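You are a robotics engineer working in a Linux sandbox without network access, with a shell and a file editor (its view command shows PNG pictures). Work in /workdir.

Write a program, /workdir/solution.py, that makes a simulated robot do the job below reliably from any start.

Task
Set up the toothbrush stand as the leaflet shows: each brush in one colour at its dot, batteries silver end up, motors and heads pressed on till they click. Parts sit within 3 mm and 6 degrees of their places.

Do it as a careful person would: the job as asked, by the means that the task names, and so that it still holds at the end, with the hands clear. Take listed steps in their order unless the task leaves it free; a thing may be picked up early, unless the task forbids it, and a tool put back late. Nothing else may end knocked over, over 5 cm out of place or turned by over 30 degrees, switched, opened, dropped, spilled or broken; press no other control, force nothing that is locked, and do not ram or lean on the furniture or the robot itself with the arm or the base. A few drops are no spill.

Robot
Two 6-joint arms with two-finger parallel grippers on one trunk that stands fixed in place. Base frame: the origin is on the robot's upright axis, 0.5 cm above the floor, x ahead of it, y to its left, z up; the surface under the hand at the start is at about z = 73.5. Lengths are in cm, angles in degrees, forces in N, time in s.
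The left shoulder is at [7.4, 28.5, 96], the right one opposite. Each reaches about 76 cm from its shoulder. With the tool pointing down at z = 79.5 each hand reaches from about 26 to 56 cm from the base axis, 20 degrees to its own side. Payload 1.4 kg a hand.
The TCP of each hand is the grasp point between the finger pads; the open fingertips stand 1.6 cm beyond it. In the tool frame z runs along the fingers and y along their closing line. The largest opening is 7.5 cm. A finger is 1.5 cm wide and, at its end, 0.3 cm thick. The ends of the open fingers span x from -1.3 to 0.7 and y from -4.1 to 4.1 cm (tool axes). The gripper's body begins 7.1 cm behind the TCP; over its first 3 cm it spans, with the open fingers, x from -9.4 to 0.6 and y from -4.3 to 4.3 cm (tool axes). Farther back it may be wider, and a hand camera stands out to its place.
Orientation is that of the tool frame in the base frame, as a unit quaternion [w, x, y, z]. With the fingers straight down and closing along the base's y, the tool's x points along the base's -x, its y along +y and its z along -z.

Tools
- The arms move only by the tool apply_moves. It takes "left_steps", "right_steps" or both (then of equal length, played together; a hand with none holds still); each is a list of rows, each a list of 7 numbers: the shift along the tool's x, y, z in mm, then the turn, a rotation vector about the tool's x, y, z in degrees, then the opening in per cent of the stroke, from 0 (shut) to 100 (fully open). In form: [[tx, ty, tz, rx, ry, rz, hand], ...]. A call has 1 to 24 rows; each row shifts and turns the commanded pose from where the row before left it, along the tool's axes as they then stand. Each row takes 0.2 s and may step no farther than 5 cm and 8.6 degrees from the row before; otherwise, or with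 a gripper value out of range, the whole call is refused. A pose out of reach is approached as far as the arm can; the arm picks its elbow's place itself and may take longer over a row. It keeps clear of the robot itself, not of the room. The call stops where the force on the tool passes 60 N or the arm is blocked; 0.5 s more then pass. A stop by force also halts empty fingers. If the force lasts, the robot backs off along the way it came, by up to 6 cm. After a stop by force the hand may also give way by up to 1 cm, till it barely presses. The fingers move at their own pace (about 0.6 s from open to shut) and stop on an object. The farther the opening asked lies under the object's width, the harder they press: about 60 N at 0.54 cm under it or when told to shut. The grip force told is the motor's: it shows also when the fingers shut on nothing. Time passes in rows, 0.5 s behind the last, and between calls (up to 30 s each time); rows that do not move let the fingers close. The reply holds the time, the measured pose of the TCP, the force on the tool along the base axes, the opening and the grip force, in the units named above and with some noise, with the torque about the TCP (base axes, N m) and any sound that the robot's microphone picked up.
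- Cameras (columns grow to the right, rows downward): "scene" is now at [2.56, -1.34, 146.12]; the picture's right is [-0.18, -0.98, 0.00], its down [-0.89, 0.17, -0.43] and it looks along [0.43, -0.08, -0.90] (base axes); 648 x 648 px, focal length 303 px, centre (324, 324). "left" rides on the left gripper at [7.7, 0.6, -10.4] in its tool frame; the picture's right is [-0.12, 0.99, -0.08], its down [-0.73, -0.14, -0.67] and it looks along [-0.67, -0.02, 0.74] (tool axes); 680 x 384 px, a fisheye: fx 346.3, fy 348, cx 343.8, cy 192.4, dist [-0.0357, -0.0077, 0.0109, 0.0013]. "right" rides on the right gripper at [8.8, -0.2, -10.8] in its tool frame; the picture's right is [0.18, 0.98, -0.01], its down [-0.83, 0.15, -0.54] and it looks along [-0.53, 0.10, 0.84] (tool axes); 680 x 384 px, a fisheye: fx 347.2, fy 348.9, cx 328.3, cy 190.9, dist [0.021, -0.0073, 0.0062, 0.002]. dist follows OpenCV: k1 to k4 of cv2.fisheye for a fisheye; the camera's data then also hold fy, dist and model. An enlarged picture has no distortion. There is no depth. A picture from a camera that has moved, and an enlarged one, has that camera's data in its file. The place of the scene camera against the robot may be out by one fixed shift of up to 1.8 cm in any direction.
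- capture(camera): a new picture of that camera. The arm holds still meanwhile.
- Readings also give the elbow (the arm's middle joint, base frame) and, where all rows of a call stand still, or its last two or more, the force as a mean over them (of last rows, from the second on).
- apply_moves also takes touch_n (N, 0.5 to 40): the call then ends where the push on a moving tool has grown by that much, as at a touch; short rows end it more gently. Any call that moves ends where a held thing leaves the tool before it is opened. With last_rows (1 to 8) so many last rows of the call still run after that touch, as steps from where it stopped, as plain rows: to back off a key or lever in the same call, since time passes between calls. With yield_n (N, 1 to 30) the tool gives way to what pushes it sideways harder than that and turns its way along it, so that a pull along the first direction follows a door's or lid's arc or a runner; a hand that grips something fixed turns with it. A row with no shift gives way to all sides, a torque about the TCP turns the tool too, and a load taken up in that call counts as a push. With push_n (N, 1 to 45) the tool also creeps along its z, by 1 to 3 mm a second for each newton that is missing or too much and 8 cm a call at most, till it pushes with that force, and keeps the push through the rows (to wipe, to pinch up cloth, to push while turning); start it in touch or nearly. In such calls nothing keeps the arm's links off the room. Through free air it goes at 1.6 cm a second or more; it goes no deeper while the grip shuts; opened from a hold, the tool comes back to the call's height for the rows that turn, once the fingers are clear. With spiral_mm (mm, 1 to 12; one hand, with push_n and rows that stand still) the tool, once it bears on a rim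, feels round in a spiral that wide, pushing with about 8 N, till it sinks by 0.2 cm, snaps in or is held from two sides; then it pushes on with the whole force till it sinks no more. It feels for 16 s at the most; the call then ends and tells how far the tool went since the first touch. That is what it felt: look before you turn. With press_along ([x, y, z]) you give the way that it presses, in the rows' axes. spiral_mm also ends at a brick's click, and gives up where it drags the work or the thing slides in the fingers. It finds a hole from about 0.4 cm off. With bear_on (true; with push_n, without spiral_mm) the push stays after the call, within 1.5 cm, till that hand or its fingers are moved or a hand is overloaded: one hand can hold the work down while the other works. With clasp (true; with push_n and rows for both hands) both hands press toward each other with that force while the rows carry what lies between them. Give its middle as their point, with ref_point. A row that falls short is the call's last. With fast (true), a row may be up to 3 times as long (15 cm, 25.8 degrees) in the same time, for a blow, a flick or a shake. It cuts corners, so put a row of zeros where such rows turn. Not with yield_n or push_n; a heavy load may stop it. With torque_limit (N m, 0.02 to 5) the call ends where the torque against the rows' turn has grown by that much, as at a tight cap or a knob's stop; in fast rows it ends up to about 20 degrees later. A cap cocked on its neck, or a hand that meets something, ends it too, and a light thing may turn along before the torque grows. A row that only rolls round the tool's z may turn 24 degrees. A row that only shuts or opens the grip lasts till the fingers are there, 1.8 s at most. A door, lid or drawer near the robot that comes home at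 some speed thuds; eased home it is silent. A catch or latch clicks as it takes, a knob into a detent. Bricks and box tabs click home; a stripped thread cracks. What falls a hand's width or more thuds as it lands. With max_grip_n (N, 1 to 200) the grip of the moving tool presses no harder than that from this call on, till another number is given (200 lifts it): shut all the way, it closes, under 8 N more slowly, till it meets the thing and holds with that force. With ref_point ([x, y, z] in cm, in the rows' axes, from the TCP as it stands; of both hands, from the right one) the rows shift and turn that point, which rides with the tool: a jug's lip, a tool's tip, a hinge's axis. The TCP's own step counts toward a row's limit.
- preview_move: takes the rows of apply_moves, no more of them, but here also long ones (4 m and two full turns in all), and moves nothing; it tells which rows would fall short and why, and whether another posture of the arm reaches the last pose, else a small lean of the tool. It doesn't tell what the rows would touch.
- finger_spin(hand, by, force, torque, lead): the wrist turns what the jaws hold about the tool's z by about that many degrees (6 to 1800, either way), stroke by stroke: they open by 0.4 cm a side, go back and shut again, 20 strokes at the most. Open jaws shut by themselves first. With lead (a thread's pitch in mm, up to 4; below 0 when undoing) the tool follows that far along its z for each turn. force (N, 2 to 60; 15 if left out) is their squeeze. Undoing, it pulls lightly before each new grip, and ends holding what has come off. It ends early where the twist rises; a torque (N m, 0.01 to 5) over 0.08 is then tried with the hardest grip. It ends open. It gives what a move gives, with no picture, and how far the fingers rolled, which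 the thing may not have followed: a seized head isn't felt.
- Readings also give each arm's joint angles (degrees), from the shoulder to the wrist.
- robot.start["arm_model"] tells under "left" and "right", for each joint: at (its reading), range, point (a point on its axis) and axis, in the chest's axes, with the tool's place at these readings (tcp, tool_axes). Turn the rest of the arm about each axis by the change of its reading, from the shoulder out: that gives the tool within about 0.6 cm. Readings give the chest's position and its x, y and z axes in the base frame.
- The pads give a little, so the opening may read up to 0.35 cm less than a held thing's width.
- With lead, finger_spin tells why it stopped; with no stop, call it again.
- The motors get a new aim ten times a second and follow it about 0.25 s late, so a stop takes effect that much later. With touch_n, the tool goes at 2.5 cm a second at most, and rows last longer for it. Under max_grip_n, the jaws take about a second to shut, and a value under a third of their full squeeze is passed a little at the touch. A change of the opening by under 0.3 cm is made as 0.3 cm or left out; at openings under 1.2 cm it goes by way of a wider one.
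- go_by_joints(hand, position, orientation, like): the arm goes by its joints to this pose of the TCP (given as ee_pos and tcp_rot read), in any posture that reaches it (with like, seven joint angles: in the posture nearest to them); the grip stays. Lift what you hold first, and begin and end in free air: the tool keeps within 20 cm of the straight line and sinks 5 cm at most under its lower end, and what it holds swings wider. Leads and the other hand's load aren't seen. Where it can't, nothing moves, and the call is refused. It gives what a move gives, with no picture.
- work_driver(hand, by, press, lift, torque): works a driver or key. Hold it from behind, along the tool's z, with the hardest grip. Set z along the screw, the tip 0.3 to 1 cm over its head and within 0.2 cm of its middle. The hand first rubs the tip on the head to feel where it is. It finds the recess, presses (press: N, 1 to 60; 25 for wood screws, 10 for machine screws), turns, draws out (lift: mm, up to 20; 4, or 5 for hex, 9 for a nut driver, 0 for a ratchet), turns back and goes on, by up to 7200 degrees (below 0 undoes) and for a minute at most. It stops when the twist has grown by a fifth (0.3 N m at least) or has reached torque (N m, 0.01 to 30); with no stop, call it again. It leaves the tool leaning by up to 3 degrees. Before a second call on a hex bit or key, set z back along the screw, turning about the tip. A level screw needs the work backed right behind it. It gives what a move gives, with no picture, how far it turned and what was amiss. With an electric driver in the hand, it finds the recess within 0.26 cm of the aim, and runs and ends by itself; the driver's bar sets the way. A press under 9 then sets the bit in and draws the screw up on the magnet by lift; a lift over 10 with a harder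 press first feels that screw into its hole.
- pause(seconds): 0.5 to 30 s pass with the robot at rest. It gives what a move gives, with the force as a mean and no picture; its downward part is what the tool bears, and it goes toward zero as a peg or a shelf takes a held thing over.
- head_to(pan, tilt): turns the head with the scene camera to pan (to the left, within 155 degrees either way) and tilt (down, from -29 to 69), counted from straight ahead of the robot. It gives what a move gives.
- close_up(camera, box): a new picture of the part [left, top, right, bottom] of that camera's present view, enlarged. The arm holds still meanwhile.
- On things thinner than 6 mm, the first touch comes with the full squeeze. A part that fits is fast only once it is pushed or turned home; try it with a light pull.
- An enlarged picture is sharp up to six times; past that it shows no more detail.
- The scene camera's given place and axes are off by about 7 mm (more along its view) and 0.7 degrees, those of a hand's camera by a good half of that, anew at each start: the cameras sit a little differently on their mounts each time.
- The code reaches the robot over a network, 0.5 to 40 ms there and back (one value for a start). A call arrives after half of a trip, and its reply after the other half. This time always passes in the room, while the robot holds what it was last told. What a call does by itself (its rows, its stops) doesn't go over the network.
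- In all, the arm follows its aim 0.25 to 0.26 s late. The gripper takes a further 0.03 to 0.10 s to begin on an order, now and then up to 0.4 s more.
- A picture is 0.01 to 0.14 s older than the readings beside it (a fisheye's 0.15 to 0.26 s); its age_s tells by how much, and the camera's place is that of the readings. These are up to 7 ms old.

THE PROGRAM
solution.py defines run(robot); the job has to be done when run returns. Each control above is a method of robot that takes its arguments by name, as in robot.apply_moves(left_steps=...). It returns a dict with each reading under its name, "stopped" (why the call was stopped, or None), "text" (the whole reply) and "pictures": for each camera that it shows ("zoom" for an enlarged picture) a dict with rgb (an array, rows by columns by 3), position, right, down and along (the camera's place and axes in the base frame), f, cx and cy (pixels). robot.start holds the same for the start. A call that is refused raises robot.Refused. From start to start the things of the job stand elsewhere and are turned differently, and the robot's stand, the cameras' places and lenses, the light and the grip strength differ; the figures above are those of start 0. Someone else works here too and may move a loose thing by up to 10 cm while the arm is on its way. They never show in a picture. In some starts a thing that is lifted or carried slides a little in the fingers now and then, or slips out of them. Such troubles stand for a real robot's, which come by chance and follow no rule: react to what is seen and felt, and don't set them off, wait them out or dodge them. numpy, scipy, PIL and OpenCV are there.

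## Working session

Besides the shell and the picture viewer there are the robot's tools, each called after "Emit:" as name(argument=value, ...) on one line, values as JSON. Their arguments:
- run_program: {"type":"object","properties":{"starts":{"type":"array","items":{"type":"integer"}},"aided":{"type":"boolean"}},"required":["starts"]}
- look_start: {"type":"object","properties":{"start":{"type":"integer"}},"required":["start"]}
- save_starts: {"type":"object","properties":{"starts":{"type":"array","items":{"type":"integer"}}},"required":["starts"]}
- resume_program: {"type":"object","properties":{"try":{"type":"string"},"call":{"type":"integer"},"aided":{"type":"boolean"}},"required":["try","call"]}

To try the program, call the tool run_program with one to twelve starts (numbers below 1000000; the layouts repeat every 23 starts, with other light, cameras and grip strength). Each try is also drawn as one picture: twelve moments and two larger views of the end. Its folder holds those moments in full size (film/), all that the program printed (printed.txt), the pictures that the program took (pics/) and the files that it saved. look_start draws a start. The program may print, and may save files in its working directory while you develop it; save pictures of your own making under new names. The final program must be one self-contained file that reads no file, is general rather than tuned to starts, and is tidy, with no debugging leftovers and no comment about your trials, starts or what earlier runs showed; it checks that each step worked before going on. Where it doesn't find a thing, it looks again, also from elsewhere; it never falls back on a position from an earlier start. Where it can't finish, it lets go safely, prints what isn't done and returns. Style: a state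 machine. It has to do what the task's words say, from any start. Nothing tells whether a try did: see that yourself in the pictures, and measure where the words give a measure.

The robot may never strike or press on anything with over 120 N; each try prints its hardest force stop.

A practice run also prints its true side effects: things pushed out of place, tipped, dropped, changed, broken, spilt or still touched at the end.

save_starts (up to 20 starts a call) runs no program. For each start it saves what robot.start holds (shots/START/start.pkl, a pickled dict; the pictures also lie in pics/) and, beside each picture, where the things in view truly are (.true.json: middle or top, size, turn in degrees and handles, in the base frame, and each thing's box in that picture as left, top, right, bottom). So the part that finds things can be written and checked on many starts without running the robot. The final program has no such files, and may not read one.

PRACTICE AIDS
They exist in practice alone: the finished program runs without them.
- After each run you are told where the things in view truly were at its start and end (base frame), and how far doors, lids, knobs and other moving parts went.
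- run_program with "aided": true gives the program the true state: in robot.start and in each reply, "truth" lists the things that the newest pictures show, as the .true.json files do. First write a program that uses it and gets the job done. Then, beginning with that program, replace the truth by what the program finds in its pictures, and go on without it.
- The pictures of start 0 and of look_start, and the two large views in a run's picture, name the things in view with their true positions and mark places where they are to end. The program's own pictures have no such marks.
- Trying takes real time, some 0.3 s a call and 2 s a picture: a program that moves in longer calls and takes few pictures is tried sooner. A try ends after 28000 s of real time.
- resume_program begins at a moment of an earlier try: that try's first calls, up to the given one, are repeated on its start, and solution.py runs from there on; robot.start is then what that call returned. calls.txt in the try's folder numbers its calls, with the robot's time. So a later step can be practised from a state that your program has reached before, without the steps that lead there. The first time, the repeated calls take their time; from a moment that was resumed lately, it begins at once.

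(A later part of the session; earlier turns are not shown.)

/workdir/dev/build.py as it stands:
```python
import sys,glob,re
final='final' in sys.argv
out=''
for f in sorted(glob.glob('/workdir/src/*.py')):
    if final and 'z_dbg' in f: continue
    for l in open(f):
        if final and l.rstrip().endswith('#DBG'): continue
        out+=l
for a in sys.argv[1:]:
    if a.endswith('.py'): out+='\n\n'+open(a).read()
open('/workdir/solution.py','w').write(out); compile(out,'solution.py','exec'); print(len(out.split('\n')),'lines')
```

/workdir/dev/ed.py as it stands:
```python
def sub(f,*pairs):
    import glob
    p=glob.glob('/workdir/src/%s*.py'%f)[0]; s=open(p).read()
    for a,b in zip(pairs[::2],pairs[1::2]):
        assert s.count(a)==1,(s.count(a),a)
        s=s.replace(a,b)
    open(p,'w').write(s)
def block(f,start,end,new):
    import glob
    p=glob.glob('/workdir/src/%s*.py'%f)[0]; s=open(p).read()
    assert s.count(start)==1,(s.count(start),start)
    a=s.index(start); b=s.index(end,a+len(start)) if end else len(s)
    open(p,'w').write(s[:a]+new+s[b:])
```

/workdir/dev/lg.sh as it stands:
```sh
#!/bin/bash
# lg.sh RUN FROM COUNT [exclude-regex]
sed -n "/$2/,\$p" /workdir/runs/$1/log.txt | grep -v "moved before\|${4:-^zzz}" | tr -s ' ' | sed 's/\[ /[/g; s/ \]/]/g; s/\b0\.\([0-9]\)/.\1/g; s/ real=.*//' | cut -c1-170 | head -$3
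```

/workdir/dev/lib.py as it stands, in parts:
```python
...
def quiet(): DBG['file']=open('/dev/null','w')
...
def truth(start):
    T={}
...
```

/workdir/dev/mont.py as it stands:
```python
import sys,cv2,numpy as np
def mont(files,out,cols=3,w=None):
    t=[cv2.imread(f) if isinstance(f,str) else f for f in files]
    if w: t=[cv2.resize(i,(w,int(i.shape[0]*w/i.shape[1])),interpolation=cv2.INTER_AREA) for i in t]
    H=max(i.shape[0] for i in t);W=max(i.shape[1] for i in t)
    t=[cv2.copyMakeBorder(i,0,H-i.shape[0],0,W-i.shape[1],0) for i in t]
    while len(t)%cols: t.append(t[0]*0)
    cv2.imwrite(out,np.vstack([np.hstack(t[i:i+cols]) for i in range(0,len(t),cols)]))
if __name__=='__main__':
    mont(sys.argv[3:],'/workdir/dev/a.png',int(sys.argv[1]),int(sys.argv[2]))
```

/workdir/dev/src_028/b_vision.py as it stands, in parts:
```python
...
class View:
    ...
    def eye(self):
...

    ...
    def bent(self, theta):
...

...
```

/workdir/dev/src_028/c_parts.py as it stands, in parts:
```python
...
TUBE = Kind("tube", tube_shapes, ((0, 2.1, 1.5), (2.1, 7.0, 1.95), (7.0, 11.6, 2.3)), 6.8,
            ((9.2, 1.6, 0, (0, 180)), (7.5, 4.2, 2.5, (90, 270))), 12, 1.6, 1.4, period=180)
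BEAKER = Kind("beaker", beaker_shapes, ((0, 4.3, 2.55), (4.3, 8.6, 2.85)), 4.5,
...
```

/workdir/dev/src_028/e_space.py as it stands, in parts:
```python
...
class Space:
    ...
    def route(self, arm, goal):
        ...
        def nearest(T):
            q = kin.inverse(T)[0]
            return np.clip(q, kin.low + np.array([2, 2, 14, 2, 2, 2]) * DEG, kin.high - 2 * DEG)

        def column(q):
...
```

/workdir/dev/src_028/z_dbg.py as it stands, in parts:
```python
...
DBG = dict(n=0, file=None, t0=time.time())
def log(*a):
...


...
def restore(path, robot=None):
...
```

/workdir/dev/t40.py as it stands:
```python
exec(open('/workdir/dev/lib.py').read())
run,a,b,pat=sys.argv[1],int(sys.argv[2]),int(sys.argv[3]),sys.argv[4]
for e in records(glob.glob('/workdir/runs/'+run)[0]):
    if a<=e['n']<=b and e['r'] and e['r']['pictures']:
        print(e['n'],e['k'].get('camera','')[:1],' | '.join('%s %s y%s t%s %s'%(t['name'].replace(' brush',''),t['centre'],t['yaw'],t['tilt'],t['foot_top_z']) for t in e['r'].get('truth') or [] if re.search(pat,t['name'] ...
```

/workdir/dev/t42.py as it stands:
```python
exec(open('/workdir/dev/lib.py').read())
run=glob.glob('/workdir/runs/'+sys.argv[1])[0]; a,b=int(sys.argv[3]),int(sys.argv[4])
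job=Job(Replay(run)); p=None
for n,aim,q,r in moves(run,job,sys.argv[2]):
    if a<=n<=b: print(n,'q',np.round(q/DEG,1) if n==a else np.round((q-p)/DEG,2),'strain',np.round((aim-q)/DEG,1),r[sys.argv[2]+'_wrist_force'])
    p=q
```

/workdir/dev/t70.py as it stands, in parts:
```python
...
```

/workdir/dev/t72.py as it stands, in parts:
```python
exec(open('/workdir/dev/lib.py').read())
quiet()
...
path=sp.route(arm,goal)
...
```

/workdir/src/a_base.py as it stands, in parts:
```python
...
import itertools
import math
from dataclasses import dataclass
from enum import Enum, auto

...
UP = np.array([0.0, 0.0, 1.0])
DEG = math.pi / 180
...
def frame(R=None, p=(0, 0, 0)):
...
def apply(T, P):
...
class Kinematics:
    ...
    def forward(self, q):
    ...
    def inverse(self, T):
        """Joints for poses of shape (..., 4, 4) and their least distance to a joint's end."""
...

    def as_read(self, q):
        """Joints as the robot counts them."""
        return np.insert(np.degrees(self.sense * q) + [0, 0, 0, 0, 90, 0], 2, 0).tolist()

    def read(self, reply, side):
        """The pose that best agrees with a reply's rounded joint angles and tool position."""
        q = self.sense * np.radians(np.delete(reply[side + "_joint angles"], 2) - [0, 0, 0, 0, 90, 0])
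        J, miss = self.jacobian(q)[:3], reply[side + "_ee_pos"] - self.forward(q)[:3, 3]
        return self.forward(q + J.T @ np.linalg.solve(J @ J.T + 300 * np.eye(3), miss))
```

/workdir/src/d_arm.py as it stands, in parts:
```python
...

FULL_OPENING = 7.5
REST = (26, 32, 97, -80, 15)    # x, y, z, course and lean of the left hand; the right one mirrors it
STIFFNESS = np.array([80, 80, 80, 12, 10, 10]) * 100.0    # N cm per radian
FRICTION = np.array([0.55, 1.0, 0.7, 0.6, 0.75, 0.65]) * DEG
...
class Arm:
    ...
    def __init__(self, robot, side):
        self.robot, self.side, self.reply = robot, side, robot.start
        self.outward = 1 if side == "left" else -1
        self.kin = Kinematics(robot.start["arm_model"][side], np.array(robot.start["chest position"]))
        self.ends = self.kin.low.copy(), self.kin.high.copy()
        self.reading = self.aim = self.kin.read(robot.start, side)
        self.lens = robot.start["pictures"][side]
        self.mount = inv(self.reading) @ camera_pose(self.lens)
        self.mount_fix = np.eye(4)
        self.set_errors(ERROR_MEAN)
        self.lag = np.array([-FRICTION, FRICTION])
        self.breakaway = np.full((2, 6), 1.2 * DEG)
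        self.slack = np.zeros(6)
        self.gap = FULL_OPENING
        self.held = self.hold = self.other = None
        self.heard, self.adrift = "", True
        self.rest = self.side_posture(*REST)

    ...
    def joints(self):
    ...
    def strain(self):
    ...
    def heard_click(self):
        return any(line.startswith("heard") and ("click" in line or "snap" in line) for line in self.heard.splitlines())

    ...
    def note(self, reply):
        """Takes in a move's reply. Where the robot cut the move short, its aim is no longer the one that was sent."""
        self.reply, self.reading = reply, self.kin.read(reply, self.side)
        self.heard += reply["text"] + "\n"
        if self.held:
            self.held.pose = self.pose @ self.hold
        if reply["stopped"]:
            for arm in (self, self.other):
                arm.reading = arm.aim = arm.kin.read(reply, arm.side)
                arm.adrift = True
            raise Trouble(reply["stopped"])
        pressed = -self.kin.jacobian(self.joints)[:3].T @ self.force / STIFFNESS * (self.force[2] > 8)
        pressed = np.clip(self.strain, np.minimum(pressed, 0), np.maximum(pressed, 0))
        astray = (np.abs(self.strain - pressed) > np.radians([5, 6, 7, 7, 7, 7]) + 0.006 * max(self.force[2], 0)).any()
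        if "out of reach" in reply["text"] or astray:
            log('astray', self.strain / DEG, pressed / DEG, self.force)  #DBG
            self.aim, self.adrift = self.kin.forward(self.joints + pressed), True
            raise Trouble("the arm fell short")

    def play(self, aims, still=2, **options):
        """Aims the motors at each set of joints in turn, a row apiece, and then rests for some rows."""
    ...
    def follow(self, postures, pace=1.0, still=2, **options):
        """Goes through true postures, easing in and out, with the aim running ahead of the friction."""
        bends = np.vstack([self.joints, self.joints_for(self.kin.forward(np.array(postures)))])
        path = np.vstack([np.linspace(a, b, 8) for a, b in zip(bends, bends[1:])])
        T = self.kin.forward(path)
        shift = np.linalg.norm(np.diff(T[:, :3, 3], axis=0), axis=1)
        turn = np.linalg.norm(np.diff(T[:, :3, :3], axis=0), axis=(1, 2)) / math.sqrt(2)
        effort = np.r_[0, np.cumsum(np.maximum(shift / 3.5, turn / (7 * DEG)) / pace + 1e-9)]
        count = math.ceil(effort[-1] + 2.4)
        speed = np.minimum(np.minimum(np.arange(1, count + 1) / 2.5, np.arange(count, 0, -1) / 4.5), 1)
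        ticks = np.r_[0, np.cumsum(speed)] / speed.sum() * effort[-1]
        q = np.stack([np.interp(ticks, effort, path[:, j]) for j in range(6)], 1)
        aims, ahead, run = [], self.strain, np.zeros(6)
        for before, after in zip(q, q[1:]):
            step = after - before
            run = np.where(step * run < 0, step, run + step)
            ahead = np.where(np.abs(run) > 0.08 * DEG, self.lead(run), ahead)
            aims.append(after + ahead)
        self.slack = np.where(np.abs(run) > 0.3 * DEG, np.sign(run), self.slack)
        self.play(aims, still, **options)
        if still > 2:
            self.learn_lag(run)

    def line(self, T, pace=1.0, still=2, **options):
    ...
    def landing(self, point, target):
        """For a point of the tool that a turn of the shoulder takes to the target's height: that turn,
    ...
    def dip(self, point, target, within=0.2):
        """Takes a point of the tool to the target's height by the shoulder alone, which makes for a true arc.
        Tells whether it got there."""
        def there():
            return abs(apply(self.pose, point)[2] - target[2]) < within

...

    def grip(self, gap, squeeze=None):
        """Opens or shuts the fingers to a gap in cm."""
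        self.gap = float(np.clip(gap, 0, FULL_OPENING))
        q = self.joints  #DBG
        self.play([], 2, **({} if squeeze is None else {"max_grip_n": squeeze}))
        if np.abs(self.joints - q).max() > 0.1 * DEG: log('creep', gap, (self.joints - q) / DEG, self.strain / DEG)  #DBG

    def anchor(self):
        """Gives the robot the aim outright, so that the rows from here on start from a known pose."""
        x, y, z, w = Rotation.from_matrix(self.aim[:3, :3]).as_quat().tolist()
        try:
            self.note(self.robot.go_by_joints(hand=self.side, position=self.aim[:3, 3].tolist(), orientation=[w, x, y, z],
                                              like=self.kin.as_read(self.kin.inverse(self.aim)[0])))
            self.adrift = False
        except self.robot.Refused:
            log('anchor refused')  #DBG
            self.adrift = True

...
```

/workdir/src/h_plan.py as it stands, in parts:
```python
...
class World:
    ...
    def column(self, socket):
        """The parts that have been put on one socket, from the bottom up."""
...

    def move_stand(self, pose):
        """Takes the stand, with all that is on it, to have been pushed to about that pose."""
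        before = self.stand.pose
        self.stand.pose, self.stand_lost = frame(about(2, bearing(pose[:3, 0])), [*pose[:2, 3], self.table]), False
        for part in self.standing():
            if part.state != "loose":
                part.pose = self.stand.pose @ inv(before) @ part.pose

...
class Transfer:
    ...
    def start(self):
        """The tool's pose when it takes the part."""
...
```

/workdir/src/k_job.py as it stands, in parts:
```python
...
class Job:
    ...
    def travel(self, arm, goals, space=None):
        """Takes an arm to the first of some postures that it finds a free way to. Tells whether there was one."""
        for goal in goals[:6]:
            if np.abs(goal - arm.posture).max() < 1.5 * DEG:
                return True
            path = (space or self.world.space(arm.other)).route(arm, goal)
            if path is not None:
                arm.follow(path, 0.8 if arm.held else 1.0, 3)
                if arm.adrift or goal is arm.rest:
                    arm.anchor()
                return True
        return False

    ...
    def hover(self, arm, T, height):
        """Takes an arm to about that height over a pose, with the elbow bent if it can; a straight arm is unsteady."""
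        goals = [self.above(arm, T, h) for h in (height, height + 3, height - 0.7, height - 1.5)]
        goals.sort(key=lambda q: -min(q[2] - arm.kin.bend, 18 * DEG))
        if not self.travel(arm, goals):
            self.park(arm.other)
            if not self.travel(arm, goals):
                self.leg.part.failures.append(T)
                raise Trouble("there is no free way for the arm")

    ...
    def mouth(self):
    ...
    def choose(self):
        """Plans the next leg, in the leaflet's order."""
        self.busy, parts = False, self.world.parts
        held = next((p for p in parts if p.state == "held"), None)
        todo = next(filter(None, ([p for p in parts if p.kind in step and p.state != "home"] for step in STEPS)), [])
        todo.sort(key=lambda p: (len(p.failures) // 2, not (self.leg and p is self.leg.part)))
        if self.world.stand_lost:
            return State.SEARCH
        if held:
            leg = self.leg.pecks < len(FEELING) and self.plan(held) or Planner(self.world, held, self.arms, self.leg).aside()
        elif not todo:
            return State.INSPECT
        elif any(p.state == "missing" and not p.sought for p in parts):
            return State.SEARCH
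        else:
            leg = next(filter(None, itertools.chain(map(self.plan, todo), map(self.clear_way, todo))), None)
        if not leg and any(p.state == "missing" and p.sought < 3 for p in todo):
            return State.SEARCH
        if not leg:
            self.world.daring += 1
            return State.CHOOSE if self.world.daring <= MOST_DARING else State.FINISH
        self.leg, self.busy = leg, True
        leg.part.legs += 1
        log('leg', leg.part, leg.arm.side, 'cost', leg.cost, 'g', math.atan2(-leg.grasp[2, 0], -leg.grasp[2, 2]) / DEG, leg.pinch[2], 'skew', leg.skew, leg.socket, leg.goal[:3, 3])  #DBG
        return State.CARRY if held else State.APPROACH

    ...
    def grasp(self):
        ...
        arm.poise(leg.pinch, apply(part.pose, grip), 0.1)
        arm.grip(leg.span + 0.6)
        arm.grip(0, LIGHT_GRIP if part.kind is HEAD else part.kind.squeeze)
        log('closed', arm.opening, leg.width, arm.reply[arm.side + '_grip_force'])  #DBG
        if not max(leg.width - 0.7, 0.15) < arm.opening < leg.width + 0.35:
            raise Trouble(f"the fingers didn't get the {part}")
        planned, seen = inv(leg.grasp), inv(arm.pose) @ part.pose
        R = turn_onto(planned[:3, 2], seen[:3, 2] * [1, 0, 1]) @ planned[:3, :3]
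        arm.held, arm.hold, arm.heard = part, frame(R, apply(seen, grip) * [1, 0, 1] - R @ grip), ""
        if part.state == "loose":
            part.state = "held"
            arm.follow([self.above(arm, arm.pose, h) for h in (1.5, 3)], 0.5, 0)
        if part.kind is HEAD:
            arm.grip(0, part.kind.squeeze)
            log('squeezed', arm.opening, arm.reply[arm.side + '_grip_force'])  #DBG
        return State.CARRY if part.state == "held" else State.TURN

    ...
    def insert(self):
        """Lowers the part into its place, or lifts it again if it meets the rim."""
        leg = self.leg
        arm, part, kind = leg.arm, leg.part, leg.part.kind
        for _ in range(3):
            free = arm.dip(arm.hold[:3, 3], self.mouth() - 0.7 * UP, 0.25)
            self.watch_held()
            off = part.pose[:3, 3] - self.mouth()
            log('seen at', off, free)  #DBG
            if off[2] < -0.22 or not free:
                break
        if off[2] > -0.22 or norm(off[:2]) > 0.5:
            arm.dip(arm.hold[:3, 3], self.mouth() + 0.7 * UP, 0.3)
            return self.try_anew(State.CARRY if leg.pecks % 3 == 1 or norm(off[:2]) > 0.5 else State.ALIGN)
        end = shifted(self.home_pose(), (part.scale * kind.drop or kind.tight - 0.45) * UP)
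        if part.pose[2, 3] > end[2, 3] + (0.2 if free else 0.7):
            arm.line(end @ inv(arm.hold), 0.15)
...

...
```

```bash
cd /workdir && cat > dev/p15.py <<'E'
import sys; sys.path.insert(0,'/workdir/dev')
from ed import *
sub('a_','''import math
''','''import math
import re
''',
'''    def as_read(self, q):
''',
'''    def bent(self, q, least):
        """Postures with the wrist drawn in until the elbow is bent that much, since a straight arm is unsteady."""
        return q + np.maximum(self.bend + least - q[..., 2:3], 0) * [0, -0.5, 1, -0.5, 0, 0]

    def as_read(self, q):
''',
'''        return np.insert(np.degrees(self.sense * q) + [0, 0, 0, 0, 90, 0], 2, 0).tolist()
''',
'''        return np.insert(np.degrees(self.sense * q) + [0, 0, 0, 0, 90, 0], 2, 0).tolist()

    def angles(self, reply, side):
        return self.sense * np.radians(np.delete(reply[side + "_joint angles"], 2) - [0, 0, 0, 0, 90, 0])
''',
'''        q = self.sense * np.radians(np.delete(reply[side + "_joint angles"], 2) - [0, 0, 0, 0, 90, 0])
        J,''','''        q = self.angles(reply, side)
        J,''')
sub('c_','''(7.5, 4.2, 2.5, (90, 270))), 12,''','''(7.5, 4.2, 2.5, (90, 270)), (5.3, 3.6, 4, (90, 270))), 12,''')
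sub('d_',
'''        self.heard, self.adrift = "", True''','''        self.heard, self.adrift = set(), True''',
'''        return any(line.startswith("heard") and ("click" in line or "snap" in line) for line in self.heard.splitlines())''',
'''        return bool(self.heard & CLICKS)''',
'''FULL_OPENING = 7.5
''','''FULL_OPENING = 7.5
CLICKS = {"click", "snap"}
''',
'''        self.heard += reply["text"] + "\\n"
''','''        self.heard.update(re.findall(r"\\w+", " ".join(re.findall(r"^heard:(.*)", reply["text"], re.M))))
''',
'''        q = np.stack([np.interp(ticks, effort, path[:, j]) for j in range(6)], 1)
''','''        q = np.stack([np.interp(ticks, effort, path[:, j]) for j in range(6)], 1)
        q[1:] = self.kin.bent(q[1:], (7 + 9 * pace ** 2) * DEG)
''',
'''        x, y, z, w = Rotation.from_matrix(self.aim[:3, :3]).as_quat().tolist()
''','''        if self.kin.angles(self.reply, self.side)[2] < self.kin.bend:   # the elbow has gone over to the wrong side
            self.aim = self.kin.forward(self.kin.bent(self.joints, 26 * DEG))
        x, y, z, w = Rotation.from_matrix(self.aim[:3, :3]).as_quat().tolist()
''')
sub('e_',
'''            q = kin.inverse(T)[0]
            return np.clip(q, kin.low + np.array([2, 2, 14, 2, 2, 2]) * DEG, kin.high - 2 * DEG)
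''',
'''            return np.clip(kin.bent(kin.inverse(T)[0], 18 * DEG), kin.low + 2 * DEG, kin.high - 2 * DEG)
''',
'''            if path is not None:
                return path
''','''            if path is not None:
                if least < 2 or at_tops.min() < 1: log('tight route', need, least, at_tops, [len(end) for end in ends])  #DBG
                return path
''')
sub('k_',
'''        arm.held, arm.hold, arm.heard = part, frame(R, apply(seen, grip) * [1, 0, 1] - R @ grip), ""
''','''        arm.held, arm.hold = part, frame(R, apply(seen, grip) * [1, 0, 1] - R @ grip)
        arm.heard -= CLICKS
''',
'''        held = next((p for p in parts if p.state == "held"), None)
''','''        held = next((p for p in parts if p.state == "held"), None)
        for arm in self.arms:
            if "pop" in arm.heard and not held:
                arm.heard.remove("pop")
                self.world.doubt_clicks()
''',
'''with the elbow bent if it can; a straight arm is unsteady."""''','''with the elbow bent if it can."""''')
sub('h_','''    def move_stand(self, pose):
''','''    def doubt_clicks(self):
        """Something has come unclipped, so each brush has to be pressed together again."""
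        for top in (p for socket in range(3) for p in self.column(socket)[-1:] if p.kind.tight):
            top.state, top.clicked, top.presses = "placed", False, 1

    def move_stand(self, pose):
''')
E
python3 dev/p15.py && python3 dev/build.py && python3 dev/t72.py | sed -n 4,9p; python3 dev/t70.py 029_start69 743 tube | tail -8; python3 - <<'E'
exec(open('/workdir/dev/lib.py').read())
quiet()
for s in (69,322,391,575,644,667,690): print(s,[(t['centre'],t['yaw']) for n,t in truth(s).items() if 'tube' in n])
job=restore('/workdir/runs/029_start69/ck/ck_743.pkl'); job.world.daring=0
for a in job.arms: a.heard=set()
print(job.choose()); l=job.leg; print(l.part,l.cost,l.socket,l.goal[:3,3],l.width,l.start[:3,3])
print(job.arms[0].kin.low/DEG,job.arms[0].kin.bend/DEG)
E
```

```text
2890 lines
[36.69 13.97 95.83] [59.68 54.46 31.5  72.02 25.05 43.38] [58.75 60.29 19.4  79.31 26.82 43.6 ] [36.69 13.97 95.83] [1.17]
[36.32 13.36 97.16] [59.68 52.65 31.74 73.58 25.05 43.38] [58.71 58.07 20.54 80.38 26.8  43.55] [36.32 13.36 97.16] [2.31]
[36.01 12.82 98.28] [59.68 51.21 31.74 75.02 25.05 43.38] [58.67 56.48 20.89 81.61 26.78 43.51] [36.01 12.82 98.28] [3.43]
[35.69 12.27 99.35] [59.68 49.81 31.74 76.43 25.05 43.38] [58.63 54.94 21.22 82.82 26.77 43.47] [35.69 12.27 99.35] [3.5]
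[60.45 -3.2  90.83] [29.66 60.1  36.28 47.65 18.79 23.91] [29.35 65.69 25.5  54.51 21.27 24.76] [60.45 -3.2  90.83] [3.5]
[60.45 -3.2  89.33] [29.66 59.38 41.07 43.58 18.79 23.91] [29.37 63.58 33.09 49.03 21.29 24.78] [60.45 -3.2  89.33] [3.5]
right 14 7.285484987951306
 reach ok 237 323
   1.56 1.94 3.6 [-0.1  0.   1.1] [-30.11  50.51 109.72  68.83  10.94  -9.31] [-0.62  0.18  0.77] [-0.74  0.21 -0.64]
   1.19 1.52 3.6 [-0.3  0.   0.7] [-30.31  50.19 110.93  67.91  11.1   -9.44] [-0.62  0.18  0.77] [-0.74  0.21 -0.64]
   1.03 1.92 3.6 [-0.1  0.   1.1] [-30.47  45.65 113.76  64.59  10.35 -10.49] [-0.68  0.19  0.71] [-0.68  0.19 -0.71]
   0.81 1.16 3.6 [-0.4  0.   0.3] [-30.49  50.1  111.92  66.99  11.23  -9.56] [-0.62  0.18  0.77] [-0.74  0.21 -0.64]
   0.8 1.92 3.6 [-0.1  0.   1.1] [-30.91  40.75 117.83  60.37   9.68 -11.69] [-0.74  0.21  0.64] [-0.62  0.17 -0.77]
   0.72 1.52 3.6 [-0.3  0.   0.7] [-30.68  45.4  114.92  63.66  10.49 -10.64] [-0.68  0.19  0.71] [-0.68  0.19 -0.71]
69 [([17.2, -40.7, 79.3], 79.0)]
322 [([17.2, -40.7, 79.3], 78.0)]
391 [([17.2, -40.7, 79.3], 78.0)]
575 [([17.2, -40.7, 79.3], 79.0)]
644 [([17.2, -40.7, 79.3], 79.0)]
667 [([17.2, -40.7, 79.3], 77.0)]
690 [([17.2, -40.7, 79.3], 79.0)]
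State.APPROACH
tube 11.107434706505439 4 [ 30.04 -17.16  75.13] 3.572587992953555 [ 17.36 -41.12  79.75]
[-172.91  -87.61   14.12  -86.54  -88.   -118.  ] 13.747216758332726
```

```bash
cd /workdir && cat > dev/p16.py <<'E'
import sys; sys.path.insert(0,'/workdir/dev')
from ed import *
block('d_','''        def there():
''','''    def grip(''','''        def short():
            return abs(apply(self.pose, point)[2] - target[2])

        for _ in range(4):
            if short() < within:
                break
            turn, shoulder = np.clip(self.landing(point, target)[0], -6 * DEG, 6 * DEG), np.eye(6)[1]
            lead = max(self.lead(turn)[1], self.strain[1], key=lambda ahead: ahead * turn)
            start, before = self.joints, short()
            rest = start + np.where(shoulder, lead, self.lag.mean(0))
            self.slack = np.where(shoulder, np.sign(turn), self.slack)
            self.play([rest + s * turn * shoulder for s in np.linspace(0, 1, 2 + int(abs(turn) / (0.5 * DEG)))], 1)
            log('dipped', apply(self.pose, point) - target, self.strain[1] / DEG, (self.joints - start)[1:4] / DEG)  #DBG
            if abs(self.joints[1] - start[1]) > 0.25 * DEG and abs(short() - before) < 0.05:
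                break   # the point bears on something, and the wrist gives way
        return short() < within

''')
sub('k_','''            free = arm.dip(arm.hold[:3, 3], self.mouth() - 0.7 * UP, 0.25)
''','''            free = arm.dip(arm.hold[:3, 3], self.mouth() - min(0.7, kind.entry - kind.tight + 0.15) * UP, 0.25)
''')
E
python3 dev/p16.py && python3 dev/build.py; grep -h "seen at" -B12 runs/029_*/log.txt | grep "== INSERT.*head\|seen at" | grep -A1 "INSERT" | grep seen | tr -s ' ' | cut -d' ' -f4- | tr '\n' ';'; echo; python3 dev/t40.py 029_start69 0 20 'zzz' >/dev/null; dev/lg.sh 029_start51 '^\[294\] leg' 30 'stand\|base\|creep' | cut -c1-110 | head -24
```

```text
2894 lines
[ 0.01 0.01 -0.54] True;[ 0. -0.05 -0.58] True;[ 0. -0.01 -0.48] True;[-0.01 0.05 -0.45] True;[ 0. 0.01 -0.49] True;[-0. -0.02 -0.44] True;[ 0. 0. -0.44] True;[-0.03 0.01 -0.43] True;[ 0.03 0.03 -0.45] True;[ 0.63 -0.52 -0.42] False;[ 0.76 -0.63 -0.45] True;[-0.02 0. -0.43] True;[ 0.01 -0. -0.49] True;[-0.01 0.01 -0.36] True;[-0.01 -0.01 -0.52] True;[-0.02 -0. -0.58] True;[-0.01 -0.02 -0.59] True;[ 0. 0.01 -0.36] True;[ 0.12 0.1 -0.44] False;[ 0.02 -0. -0.41] True;[-0.02 -0.01 -0.5 ] True;[ 0.01 0.03 -0.45] True;[ 0.01 0.01 -0.52] True;[-0.01 0.01 -0.46] True;[-0.01 -0.01 -0.41] True;[ 0.01 0. -0.47] True;
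[294] leg blue motor left cost 9.44 g 55.00 1.10 skew .00 None [46. 38. 74.82]
[294] == APPROACH blue motor t=452
[298] loose blue motor .86 .95 [.02 .16 .11 .04 .12 .55]
[298] == GRASP blue motor t=465
[301] poise 2 [3, 4] [.11 .04] .92 fold 54.45
[302] dipped [.45 .12 .15] .76
[303] loose blue motor .85 1.00 [.08 -.1 .08 -.1 -.28 -.25]
[303] grasp miss [.22 -.36 .15] gap 4.50
[311] poise 7 [3, 4] [.17 .04] 1.85 fold 49.76
[312] dipped [.59 .1 .25] .87
[313] dipped [.7 .08 .07] .92
[314] loose blue motor .87 1.00 [0. .07 .07 .06 .16 -.01]
[314] grasp miss [.54 -.26 .36] gap 4.50
[319] poise 5 [3, 4] [.12 0.] 1.90 fold 45.29
[320] dipped [.68 .07 .39] 1.22
[321] dipped [.71 .02 .44] 1.41
[322] dipped [.69 .05 .44] 2.01
[323] dipped [.75 .14 .45] 2.48
[324] loose blue motor .85 .98 [.02 -.08 -.02 .05 .13 .03]
[324] grasp miss [.2 -.53 .7] gap 4.50
[332] poise 7 [3, 4] [3.53 .27] 1.75 fold 35.33
[333] dipped [3.82 .35 .24] .93
[334] loose blue motor .89 .97 [-.14 .16 .1 .43 1. -3.44]
[334] grasp miss [3.08 -1.73 1.95] gap 4.50
```

```bash
cd /workdir && python3 dev/t42.py 029_start51 left 295 335 | cut -c1-130 | sed -n '1,16p;27,36p'; python3 - <<'E'
exec(open('/workdir/dev/lib.py').read())
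job=restore('/workdir/runs/029_start51/ck/v_303.pkl'); a=job.leg.arm
print(a.lag/DEG,a.breakaway/DEG); print(a.landing(job.leg.pinch,apply(a.pose,job.leg.pinch))[2])
E
```

```text
297 q [ 28.91  59.98 -59.2   63.82 -25.25  13.74] strain [ 0.3  0.8  1.8 -1.3 -0.8  0.4] [0.3, -2.0, 2.7]
299 q [ 0.39  7.83  1.08 -8.19  0.08 -0.05] strain [ 0.2  0.5  1.8 -1.4  0.5 -1.1] [-1.1, -0.9, 2.6]
300 q [-0.14 -0.02 -0.89 -0.56 -0.04 -0.06] strain [ 0.1 -0.4  1.  -0.2 -0.2 -0.2] [-4.8, -0.8, 0.7]
301 q [-0.08 -0.08 -0.24  0.94 -0.62  0.04] strain [-0.  -0.5  0.6 -0.5 -0.  -0.2] [-5.2, -0.1, 0.0]
302 q [ 0.07  1.42 -0.23 -0.34 -0.02  0.06] strain [-0.2  0.9  0.5  0.2 -0.3 -0.2] [-4.4, -0.1, 3.3]
304 q [ 0.01 -0.   -0.82  1.31  0.61 -0.05] strain [-0.1 -0.3  0.7 -0.4 -0.2 -0.2] [-5.3, -0.1, 0.9]
305 q [-0.01 -0.06 -0.34  0.29  0.02  0.02] strain [-0.2 -0.4  0.6 -0.2 -0.1 -0.2] [-5.2, -0.5, 1.2]
306 q [-0.07 -0.03 -0.49  0.42  0.05 -0.04] strain [-0.1 -0.4  0.6 -0.2 -0.2 -0.2] [-5.1, -0.1, 1.8]
307 q [-0.03 -0.1  -0.76  0.35 -0.1   0.01] strain [-0.1 -0.3  0.9 -0.1 -0.3 -0.2] [-1.6, 0.1, 0.4]
308 q [ 0.09  0.06 -0.53  0.71  0.05 -0.06] strain [-0.2 -0.4  0.5  0.  -0.3 -0.1] [-5.7, -0.2, 1.6]
309 q [-0.01 -0.12 -0.7   0.32 -0.    0.06] strain [-0.1 -0.3  0.9  0.  -0.3 -0.2] [-3.9, -0.1, 0.6]
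310 q [ 0.05 -0.04 -0.46  0.76  0.02  0.03] strain [-0.2 -0.3  0.5  0.1 -0.3 -0.2] [-5.3, -0.7, 1.0]
311 q [ 0.01 -0.04 -0.26  0.42  0.22  0.02] strain [-0.1 -0.4  0.4  0.1 -0.3 -0.2] [-5.2, 0.2, 0.2]
312 q [ 0.01  3.11 -0.6  -0.12 -0.01 -0.06] strain [-0.1  0.9  0.8  0.  -0.3 -0.2] [-3.7, -0.1, 2.1]
313 q [-0.02  0.56 -0.7   0.14  0.01 -0.02] strain [-0.1  0.8  0.8 -0.2 -0.3 -0.2] [-6.2, -0.1, 1.1]
315 q [-0.08 -0.24 -0.75  1.25 -0.05 -0.  ] strain [-0.1 -0.3  1.1 -0.3 -0.3 -0.2] [-3.9, -0.6, 1.0]
327 q [ 0.   -0.08 -0.64 -0.06 -0.14 -0.06] strain [-0.1 -0.3  0.7  1.2 -0.2 -0.2] [-5.4, -0.7, 0.0]
328 q [-0.05  0.03 -1.03  0.03  0.04 -0.02] strain [-0.  -0.4  1.1  1.1 -0.2 -0.1] [-3.3, -0.2, 0.1]
329 q [-0.06 -0.04 -1.45 -0.02  0.05  0.02] strain [-0.  -0.5  1.6  1.1 -0.3 -0.2] [-5.7, -0.5, 1.6]
330 q [-0.02 -0.18 -0.93 -0.14 -0.03  0.02] strain [-0.1 -0.4  1.3  1.1 -0.3 -0.3] [-6.8, 0.0, 0.4]
331 q [ 0.03 -0.17 -1.07 -0.12 -0.01 -0.02] strain [-0.1 -0.3  1.3  1.2 -0.2 -0.1] [-7.6, -0.9, 0.7]
332 q [-0.02  0.04 -1.29  0.14 -0.07  0.  ] strain [-0.1 -0.4  1.3  1.1 -0.2 -0.1] [-5.5, -0.2, 0.2]
333 q [ 0.14  2.63 -0.36 -0.18  0.12  0.1 ] strain [-0.2  0.9  0.6  0.  -0.3 -0.3] [-5.9, -0.8, 1.4]
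335 q [0. 0. 0. 0. 0. 0.] strain [-0.2  0.9  0.6  0.  -0.3 -0.3] [-6.1, -0.7, 2.5]
[[-0.36 -1.61 -1.06 -1.13 -0.95 -0.88]
 [ 0.14  0.74  1.31  0.97  0.4   0.43]] [[1.2  1.2  1.2  1.49 1.42 1.2 ]
 [1.2  1.2  1.2  1.08 1.16 1.2 ]]
[[-10.78   0.   -25.73 -27.61   1.82   1.03]
 [ 32.51   0.    -2.22  -2.39 -15.8    3.91]]
```

```bash
cd /workdir && wc -l src/*.py && cat src/a_base.py
```

```text
   215 src/a_base.py
   431 src/b_vision.py
   193 src/c_parts.py
   331 src/d_arm.py
   162 src/e_space.py
   147 src/f_see.py
   237 src/g_find.py
   297 src/h_plan.py
   147 src/i_track.py
   607 src/k_job.py
   126 src/z_dbg.py
  2893 total
import contextlib
import copy
import itertools
import math
import re
from dataclasses import dataclass
from enum import Enum, auto

import cv2
import numpy as np
from scipy.linalg import block_diag
from scipy.sparse.csgraph import dijkstra
from scipy.spatial import ConvexHull
from scipy.spatial.transform import Rotation

UP = np.array([0.0, 0.0, 1.0])
DEG = math.pi / 180


# ---------------------------------------------------------------- geometry

def unit(v):
    v = np.asarray(v, float)
    return v / np.maximum(np.linalg.norm(v, axis=-1, keepdims=True), 1e-12)


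def norm(v):
    return float(np.linalg.norm(v))


def wrap(a):
    return (a + math.pi) % (2 * math.pi) - math.pi


def angle_between(a, b):
    return math.acos(float(np.clip(unit(a) @ unit(b), -1, 1)))


def rot(v):
    return cv2.Rodrigues(np.asarray(v, float))[0]


def rotvec(R):
    return Rotation.from_matrix(R).as_rotvec()


def turn_onto(a, b):
    """The smallest rotation that takes direction a to direction b."""
    c = np.cross(unit(a), unit(b))
    if norm(c) < 1e-9:
        c = np.cross(a, [0.6, 0.8, 0.0])
    return rot(unit(c) * angle_between(a, b))


def about(axis, angle):
    """Rotations about the x (0), y (1) or z (2) axis, one for each angle."""
    angle = np.asarray(angle, float)
    i, j = (axis + 1) % 3, (axis + 2) % 3
    R = np.zeros(angle.shape + (3, 3))
    R[..., axis, axis] = 1
    R[..., i, i] = R[..., j, j] = np.cos(angle)
    R[..., j, i], R[..., i, j] = np.sin(angle), -np.sin(angle)
    return R


def frame(R=None, p=(0, 0, 0)):
    R, p = np.eye(3) if R is None else R, np.asarray(p, float)
    T = np.zeros(np.broadcast_shapes(R.shape[:-2], p.shape[:-1]) + (4, 4))
    T[..., :3, :3], T[..., :3, 3], T[..., 3, 3] = R, p, 1
    return T


def inv(T):
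    R = np.swapaxes(T[..., :3, :3], -1, -2)
    return frame(R, -(R @ T[..., :3, 3:])[..., 0])


def apply(T, P):
    return np.asarray(P, float) @ T[:3, :3].T + T[:3, 3]


def apply_each(T, P):
    """Points (m, 3) carried by each of the poses (n, 4, 4)."""
    return P @ np.swapaxes(T[:, :3, :3], 1, 2) + T[:, None, :3, 3]


def shifted(T, d):
    return frame(T[..., :3, :3], T[..., :3, 3] + d)


def nudged(T, x):
    """T shifted by x[:3] and turned about its own origin by x[3:], in the outer axes."""
    return frame(rot(x[3:]) @ T[:3, :3], T[:3, 3] + x[:3])


def difference(A, B):
    """The x with nudged(B, x) == A."""
    return np.r_[A[:3, 3] - B[:3, 3], rotvec(A[:3, :3] @ B[:3, :3].T)]


def between(A, B, t):
    return nudged(A, t * difference(B, A))


def heading(a):
    return np.array([math.cos(a), math.sin(a), 0.0])


def bearing(v):
    return math.atan2(v[1], v[0])


def leaning(course, lean):
    """The tool's axes with its camera facing along course and its fingers leaning that way from straight down."""
    return about(2, course) @ about(1, math.pi - np.asarray(lean))


# -------------------------------------------------------------- kinematics

class Kinematics:
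    """Closed-form model of one arm: yaw, three pitches, wrist yaw and roll."""

    def __init__(self, model, chest):
        pts = np.array(model["point"]) + chest
        at = np.radians(model["at"])
        axes = np.array(model["tool_axes"])
        tcp = np.array(model["tcp"]) + chest
        self.base = np.array([pts[0, 0], pts[0, 1], pts[1, 2]])
        self.offset = norm(pts[1] - self.base)
        self.upper = norm(pts[3] - pts[1])
        self.fore = norm(pts[4] - pts[3])
        self.bend = at[3] - angle_between(pts[3] - pts[1], pts[4] - pts[3])
        yaw_axis = unit(model["axis"][5])
        wrist = pts[5] + yaw_axis * ((pts[6] - pts[5]) @ yaw_axis)
        self.link = norm(wrist - pts[4])
        self.tool = axes @ (tcp - wrist)
        span = np.radians(np.array(model["range"])[[0, 1, 3, 4, 5, 6]])
        self.sense = np.ones(6)
        if model["axis"][0][2] < 0:
            span[0], self.sense[[0, 4, 5]] = -span[0, ::-1], -1
        span[2, 0] = self.bend
        span[4] -= math.pi / 2
        self.low, self.high = span.T

    def chain(self, q):
        """Shoulder, elbow, wrist pitch and wrist centre, for joints of shape (..., 6)."""
        q = np.asarray(q, float)
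        out = np.stack([np.cos(q[..., 0]), np.sin(q[..., 0]), 0 * q[..., 0]], -1)

        def way(a):
            return np.sin(a)[..., None] * out + np.cos(a)[..., None] * UP

        shoulder = self.base + self.offset * out
        elbow = shoulder + self.upper * way(q[..., 1])
        pitch = elbow + self.fore * way(q[..., 1] + q[..., 2] - self.bend)
        wrist = pitch + self.link * way(q[..., 1] + q[..., 2] + q[..., 3])
        return shoulder, elbow, pitch, wrist

    def forward(self, q):
        q = np.asarray(q, float)
        R = about(2, q[..., 0]) @ about(1, q[..., 1:4].sum(-1)) @ about(0, q[..., 4]) @ about(2, q[..., 5])
        return frame(R, self.chain(q)[3] + R @ self.tool)

    def axes(self, q):
        """A point on each joint's axis and its direction."""
        shoulder, elbow, pitch, wrist = self.chain(q)
        R = about(2, q[0]) @ about(1, q[1:4].sum())
        side = R[:, 1]
        roll = (R @ about(0, q[4]))[:, 2]
        return (np.array([self.base, shoulder, elbow, pitch, wrist, wrist]),
                np.array([UP, side, side, side, R[:, 0], roll]))

    def jacobian(self, q, point=None):
        at, way = self.axes(q)
        point = self.forward(q)[:3, 3] if point is None else point
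        return np.vstack([np.cross(way, point - at).T, way.T])

    def inverse(self, T):
        """Joints for poses of shape (..., 4, 4) and their least distance to a joint's end."""
        R = T[..., :3, :3]
        w = T[..., :3, 3] - R @ self.tool - self.base
        q0 = np.arctan2(w[..., 1], w[..., 0])
        c, s = np.cos(q0)[..., None], np.sin(q0)[..., None]
        radial = c * R[..., 0, :] + s * R[..., 1, :]
        side = c * R[..., 1, :] - s * R[..., 0, :]
        q4 = -np.arcsin(np.clip(side[..., 2], -1, 1))
        q5 = np.arctan2(side[..., 0], side[..., 1])
        total = np.arctan2(radial[..., 2], R[..., 2, 2]) % (2 * math.pi)
        r = np.hypot(w[..., 0], w[..., 1]) - self.offset - self.link * np.sin(total)
        z = w[..., 2] - self.link * np.cos(total)
        cosine = (r * r + z * z - self.upper ** 2 - self.fore ** 2) / (2 * self.upper * self.fore)
        fold = np.arccos(np.clip(cosine, -1, 1))
        q1 = np.arctan2(r, z) - np.arctan2(self.fore * np.sin(fold), self.upper + self.fore * np.cos(fold))
        q2 = fold + self.bend
        q = np.stack([q0, q1, q2, total - q1 - q2, q4, q5], -1)
        room = np.minimum(q - self.low, self.high - q)
        room[..., 2] = np.where(cosine > 1, 1 - cosine, np.minimum(0.4 * fold, room[..., 2]))
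        return q, room.min(-1)

    def bent(self, q, least):
        """Postures with the wrist drawn in until the elbow is bent that much, since a straight arm is unsteady."""
        return q + np.maximum(self.bend + least - q[..., 2:3], 0) * [0, -0.5, 1, -0.5, 0, 0]

    def as_read(self, q):
        """Joints as the robot counts them."""
        return np.insert(np.degrees(self.sense * q) + [0, 0, 0, 0, 90, 0], 2, 0).tolist()

    def angles(self, reply, side):
        return self.sense * np.radians(np.delete(reply[side + "_joint angles"], 2) - [0, 0, 0, 0, 90, 0])

    def read(self, reply, side):
        """The pose that best agrees with a reply's rounded joint angles and tool position."""
        q = self.angles(reply, side)
        J, miss = self.jacobian(q)[:3], reply[side + "_ee_pos"] - self.forward(q)[:3, 3]
        return self.forward(q + J.T @ np.linalg.solve(J @ J.T + 300 * np.eye(3), miss))
```

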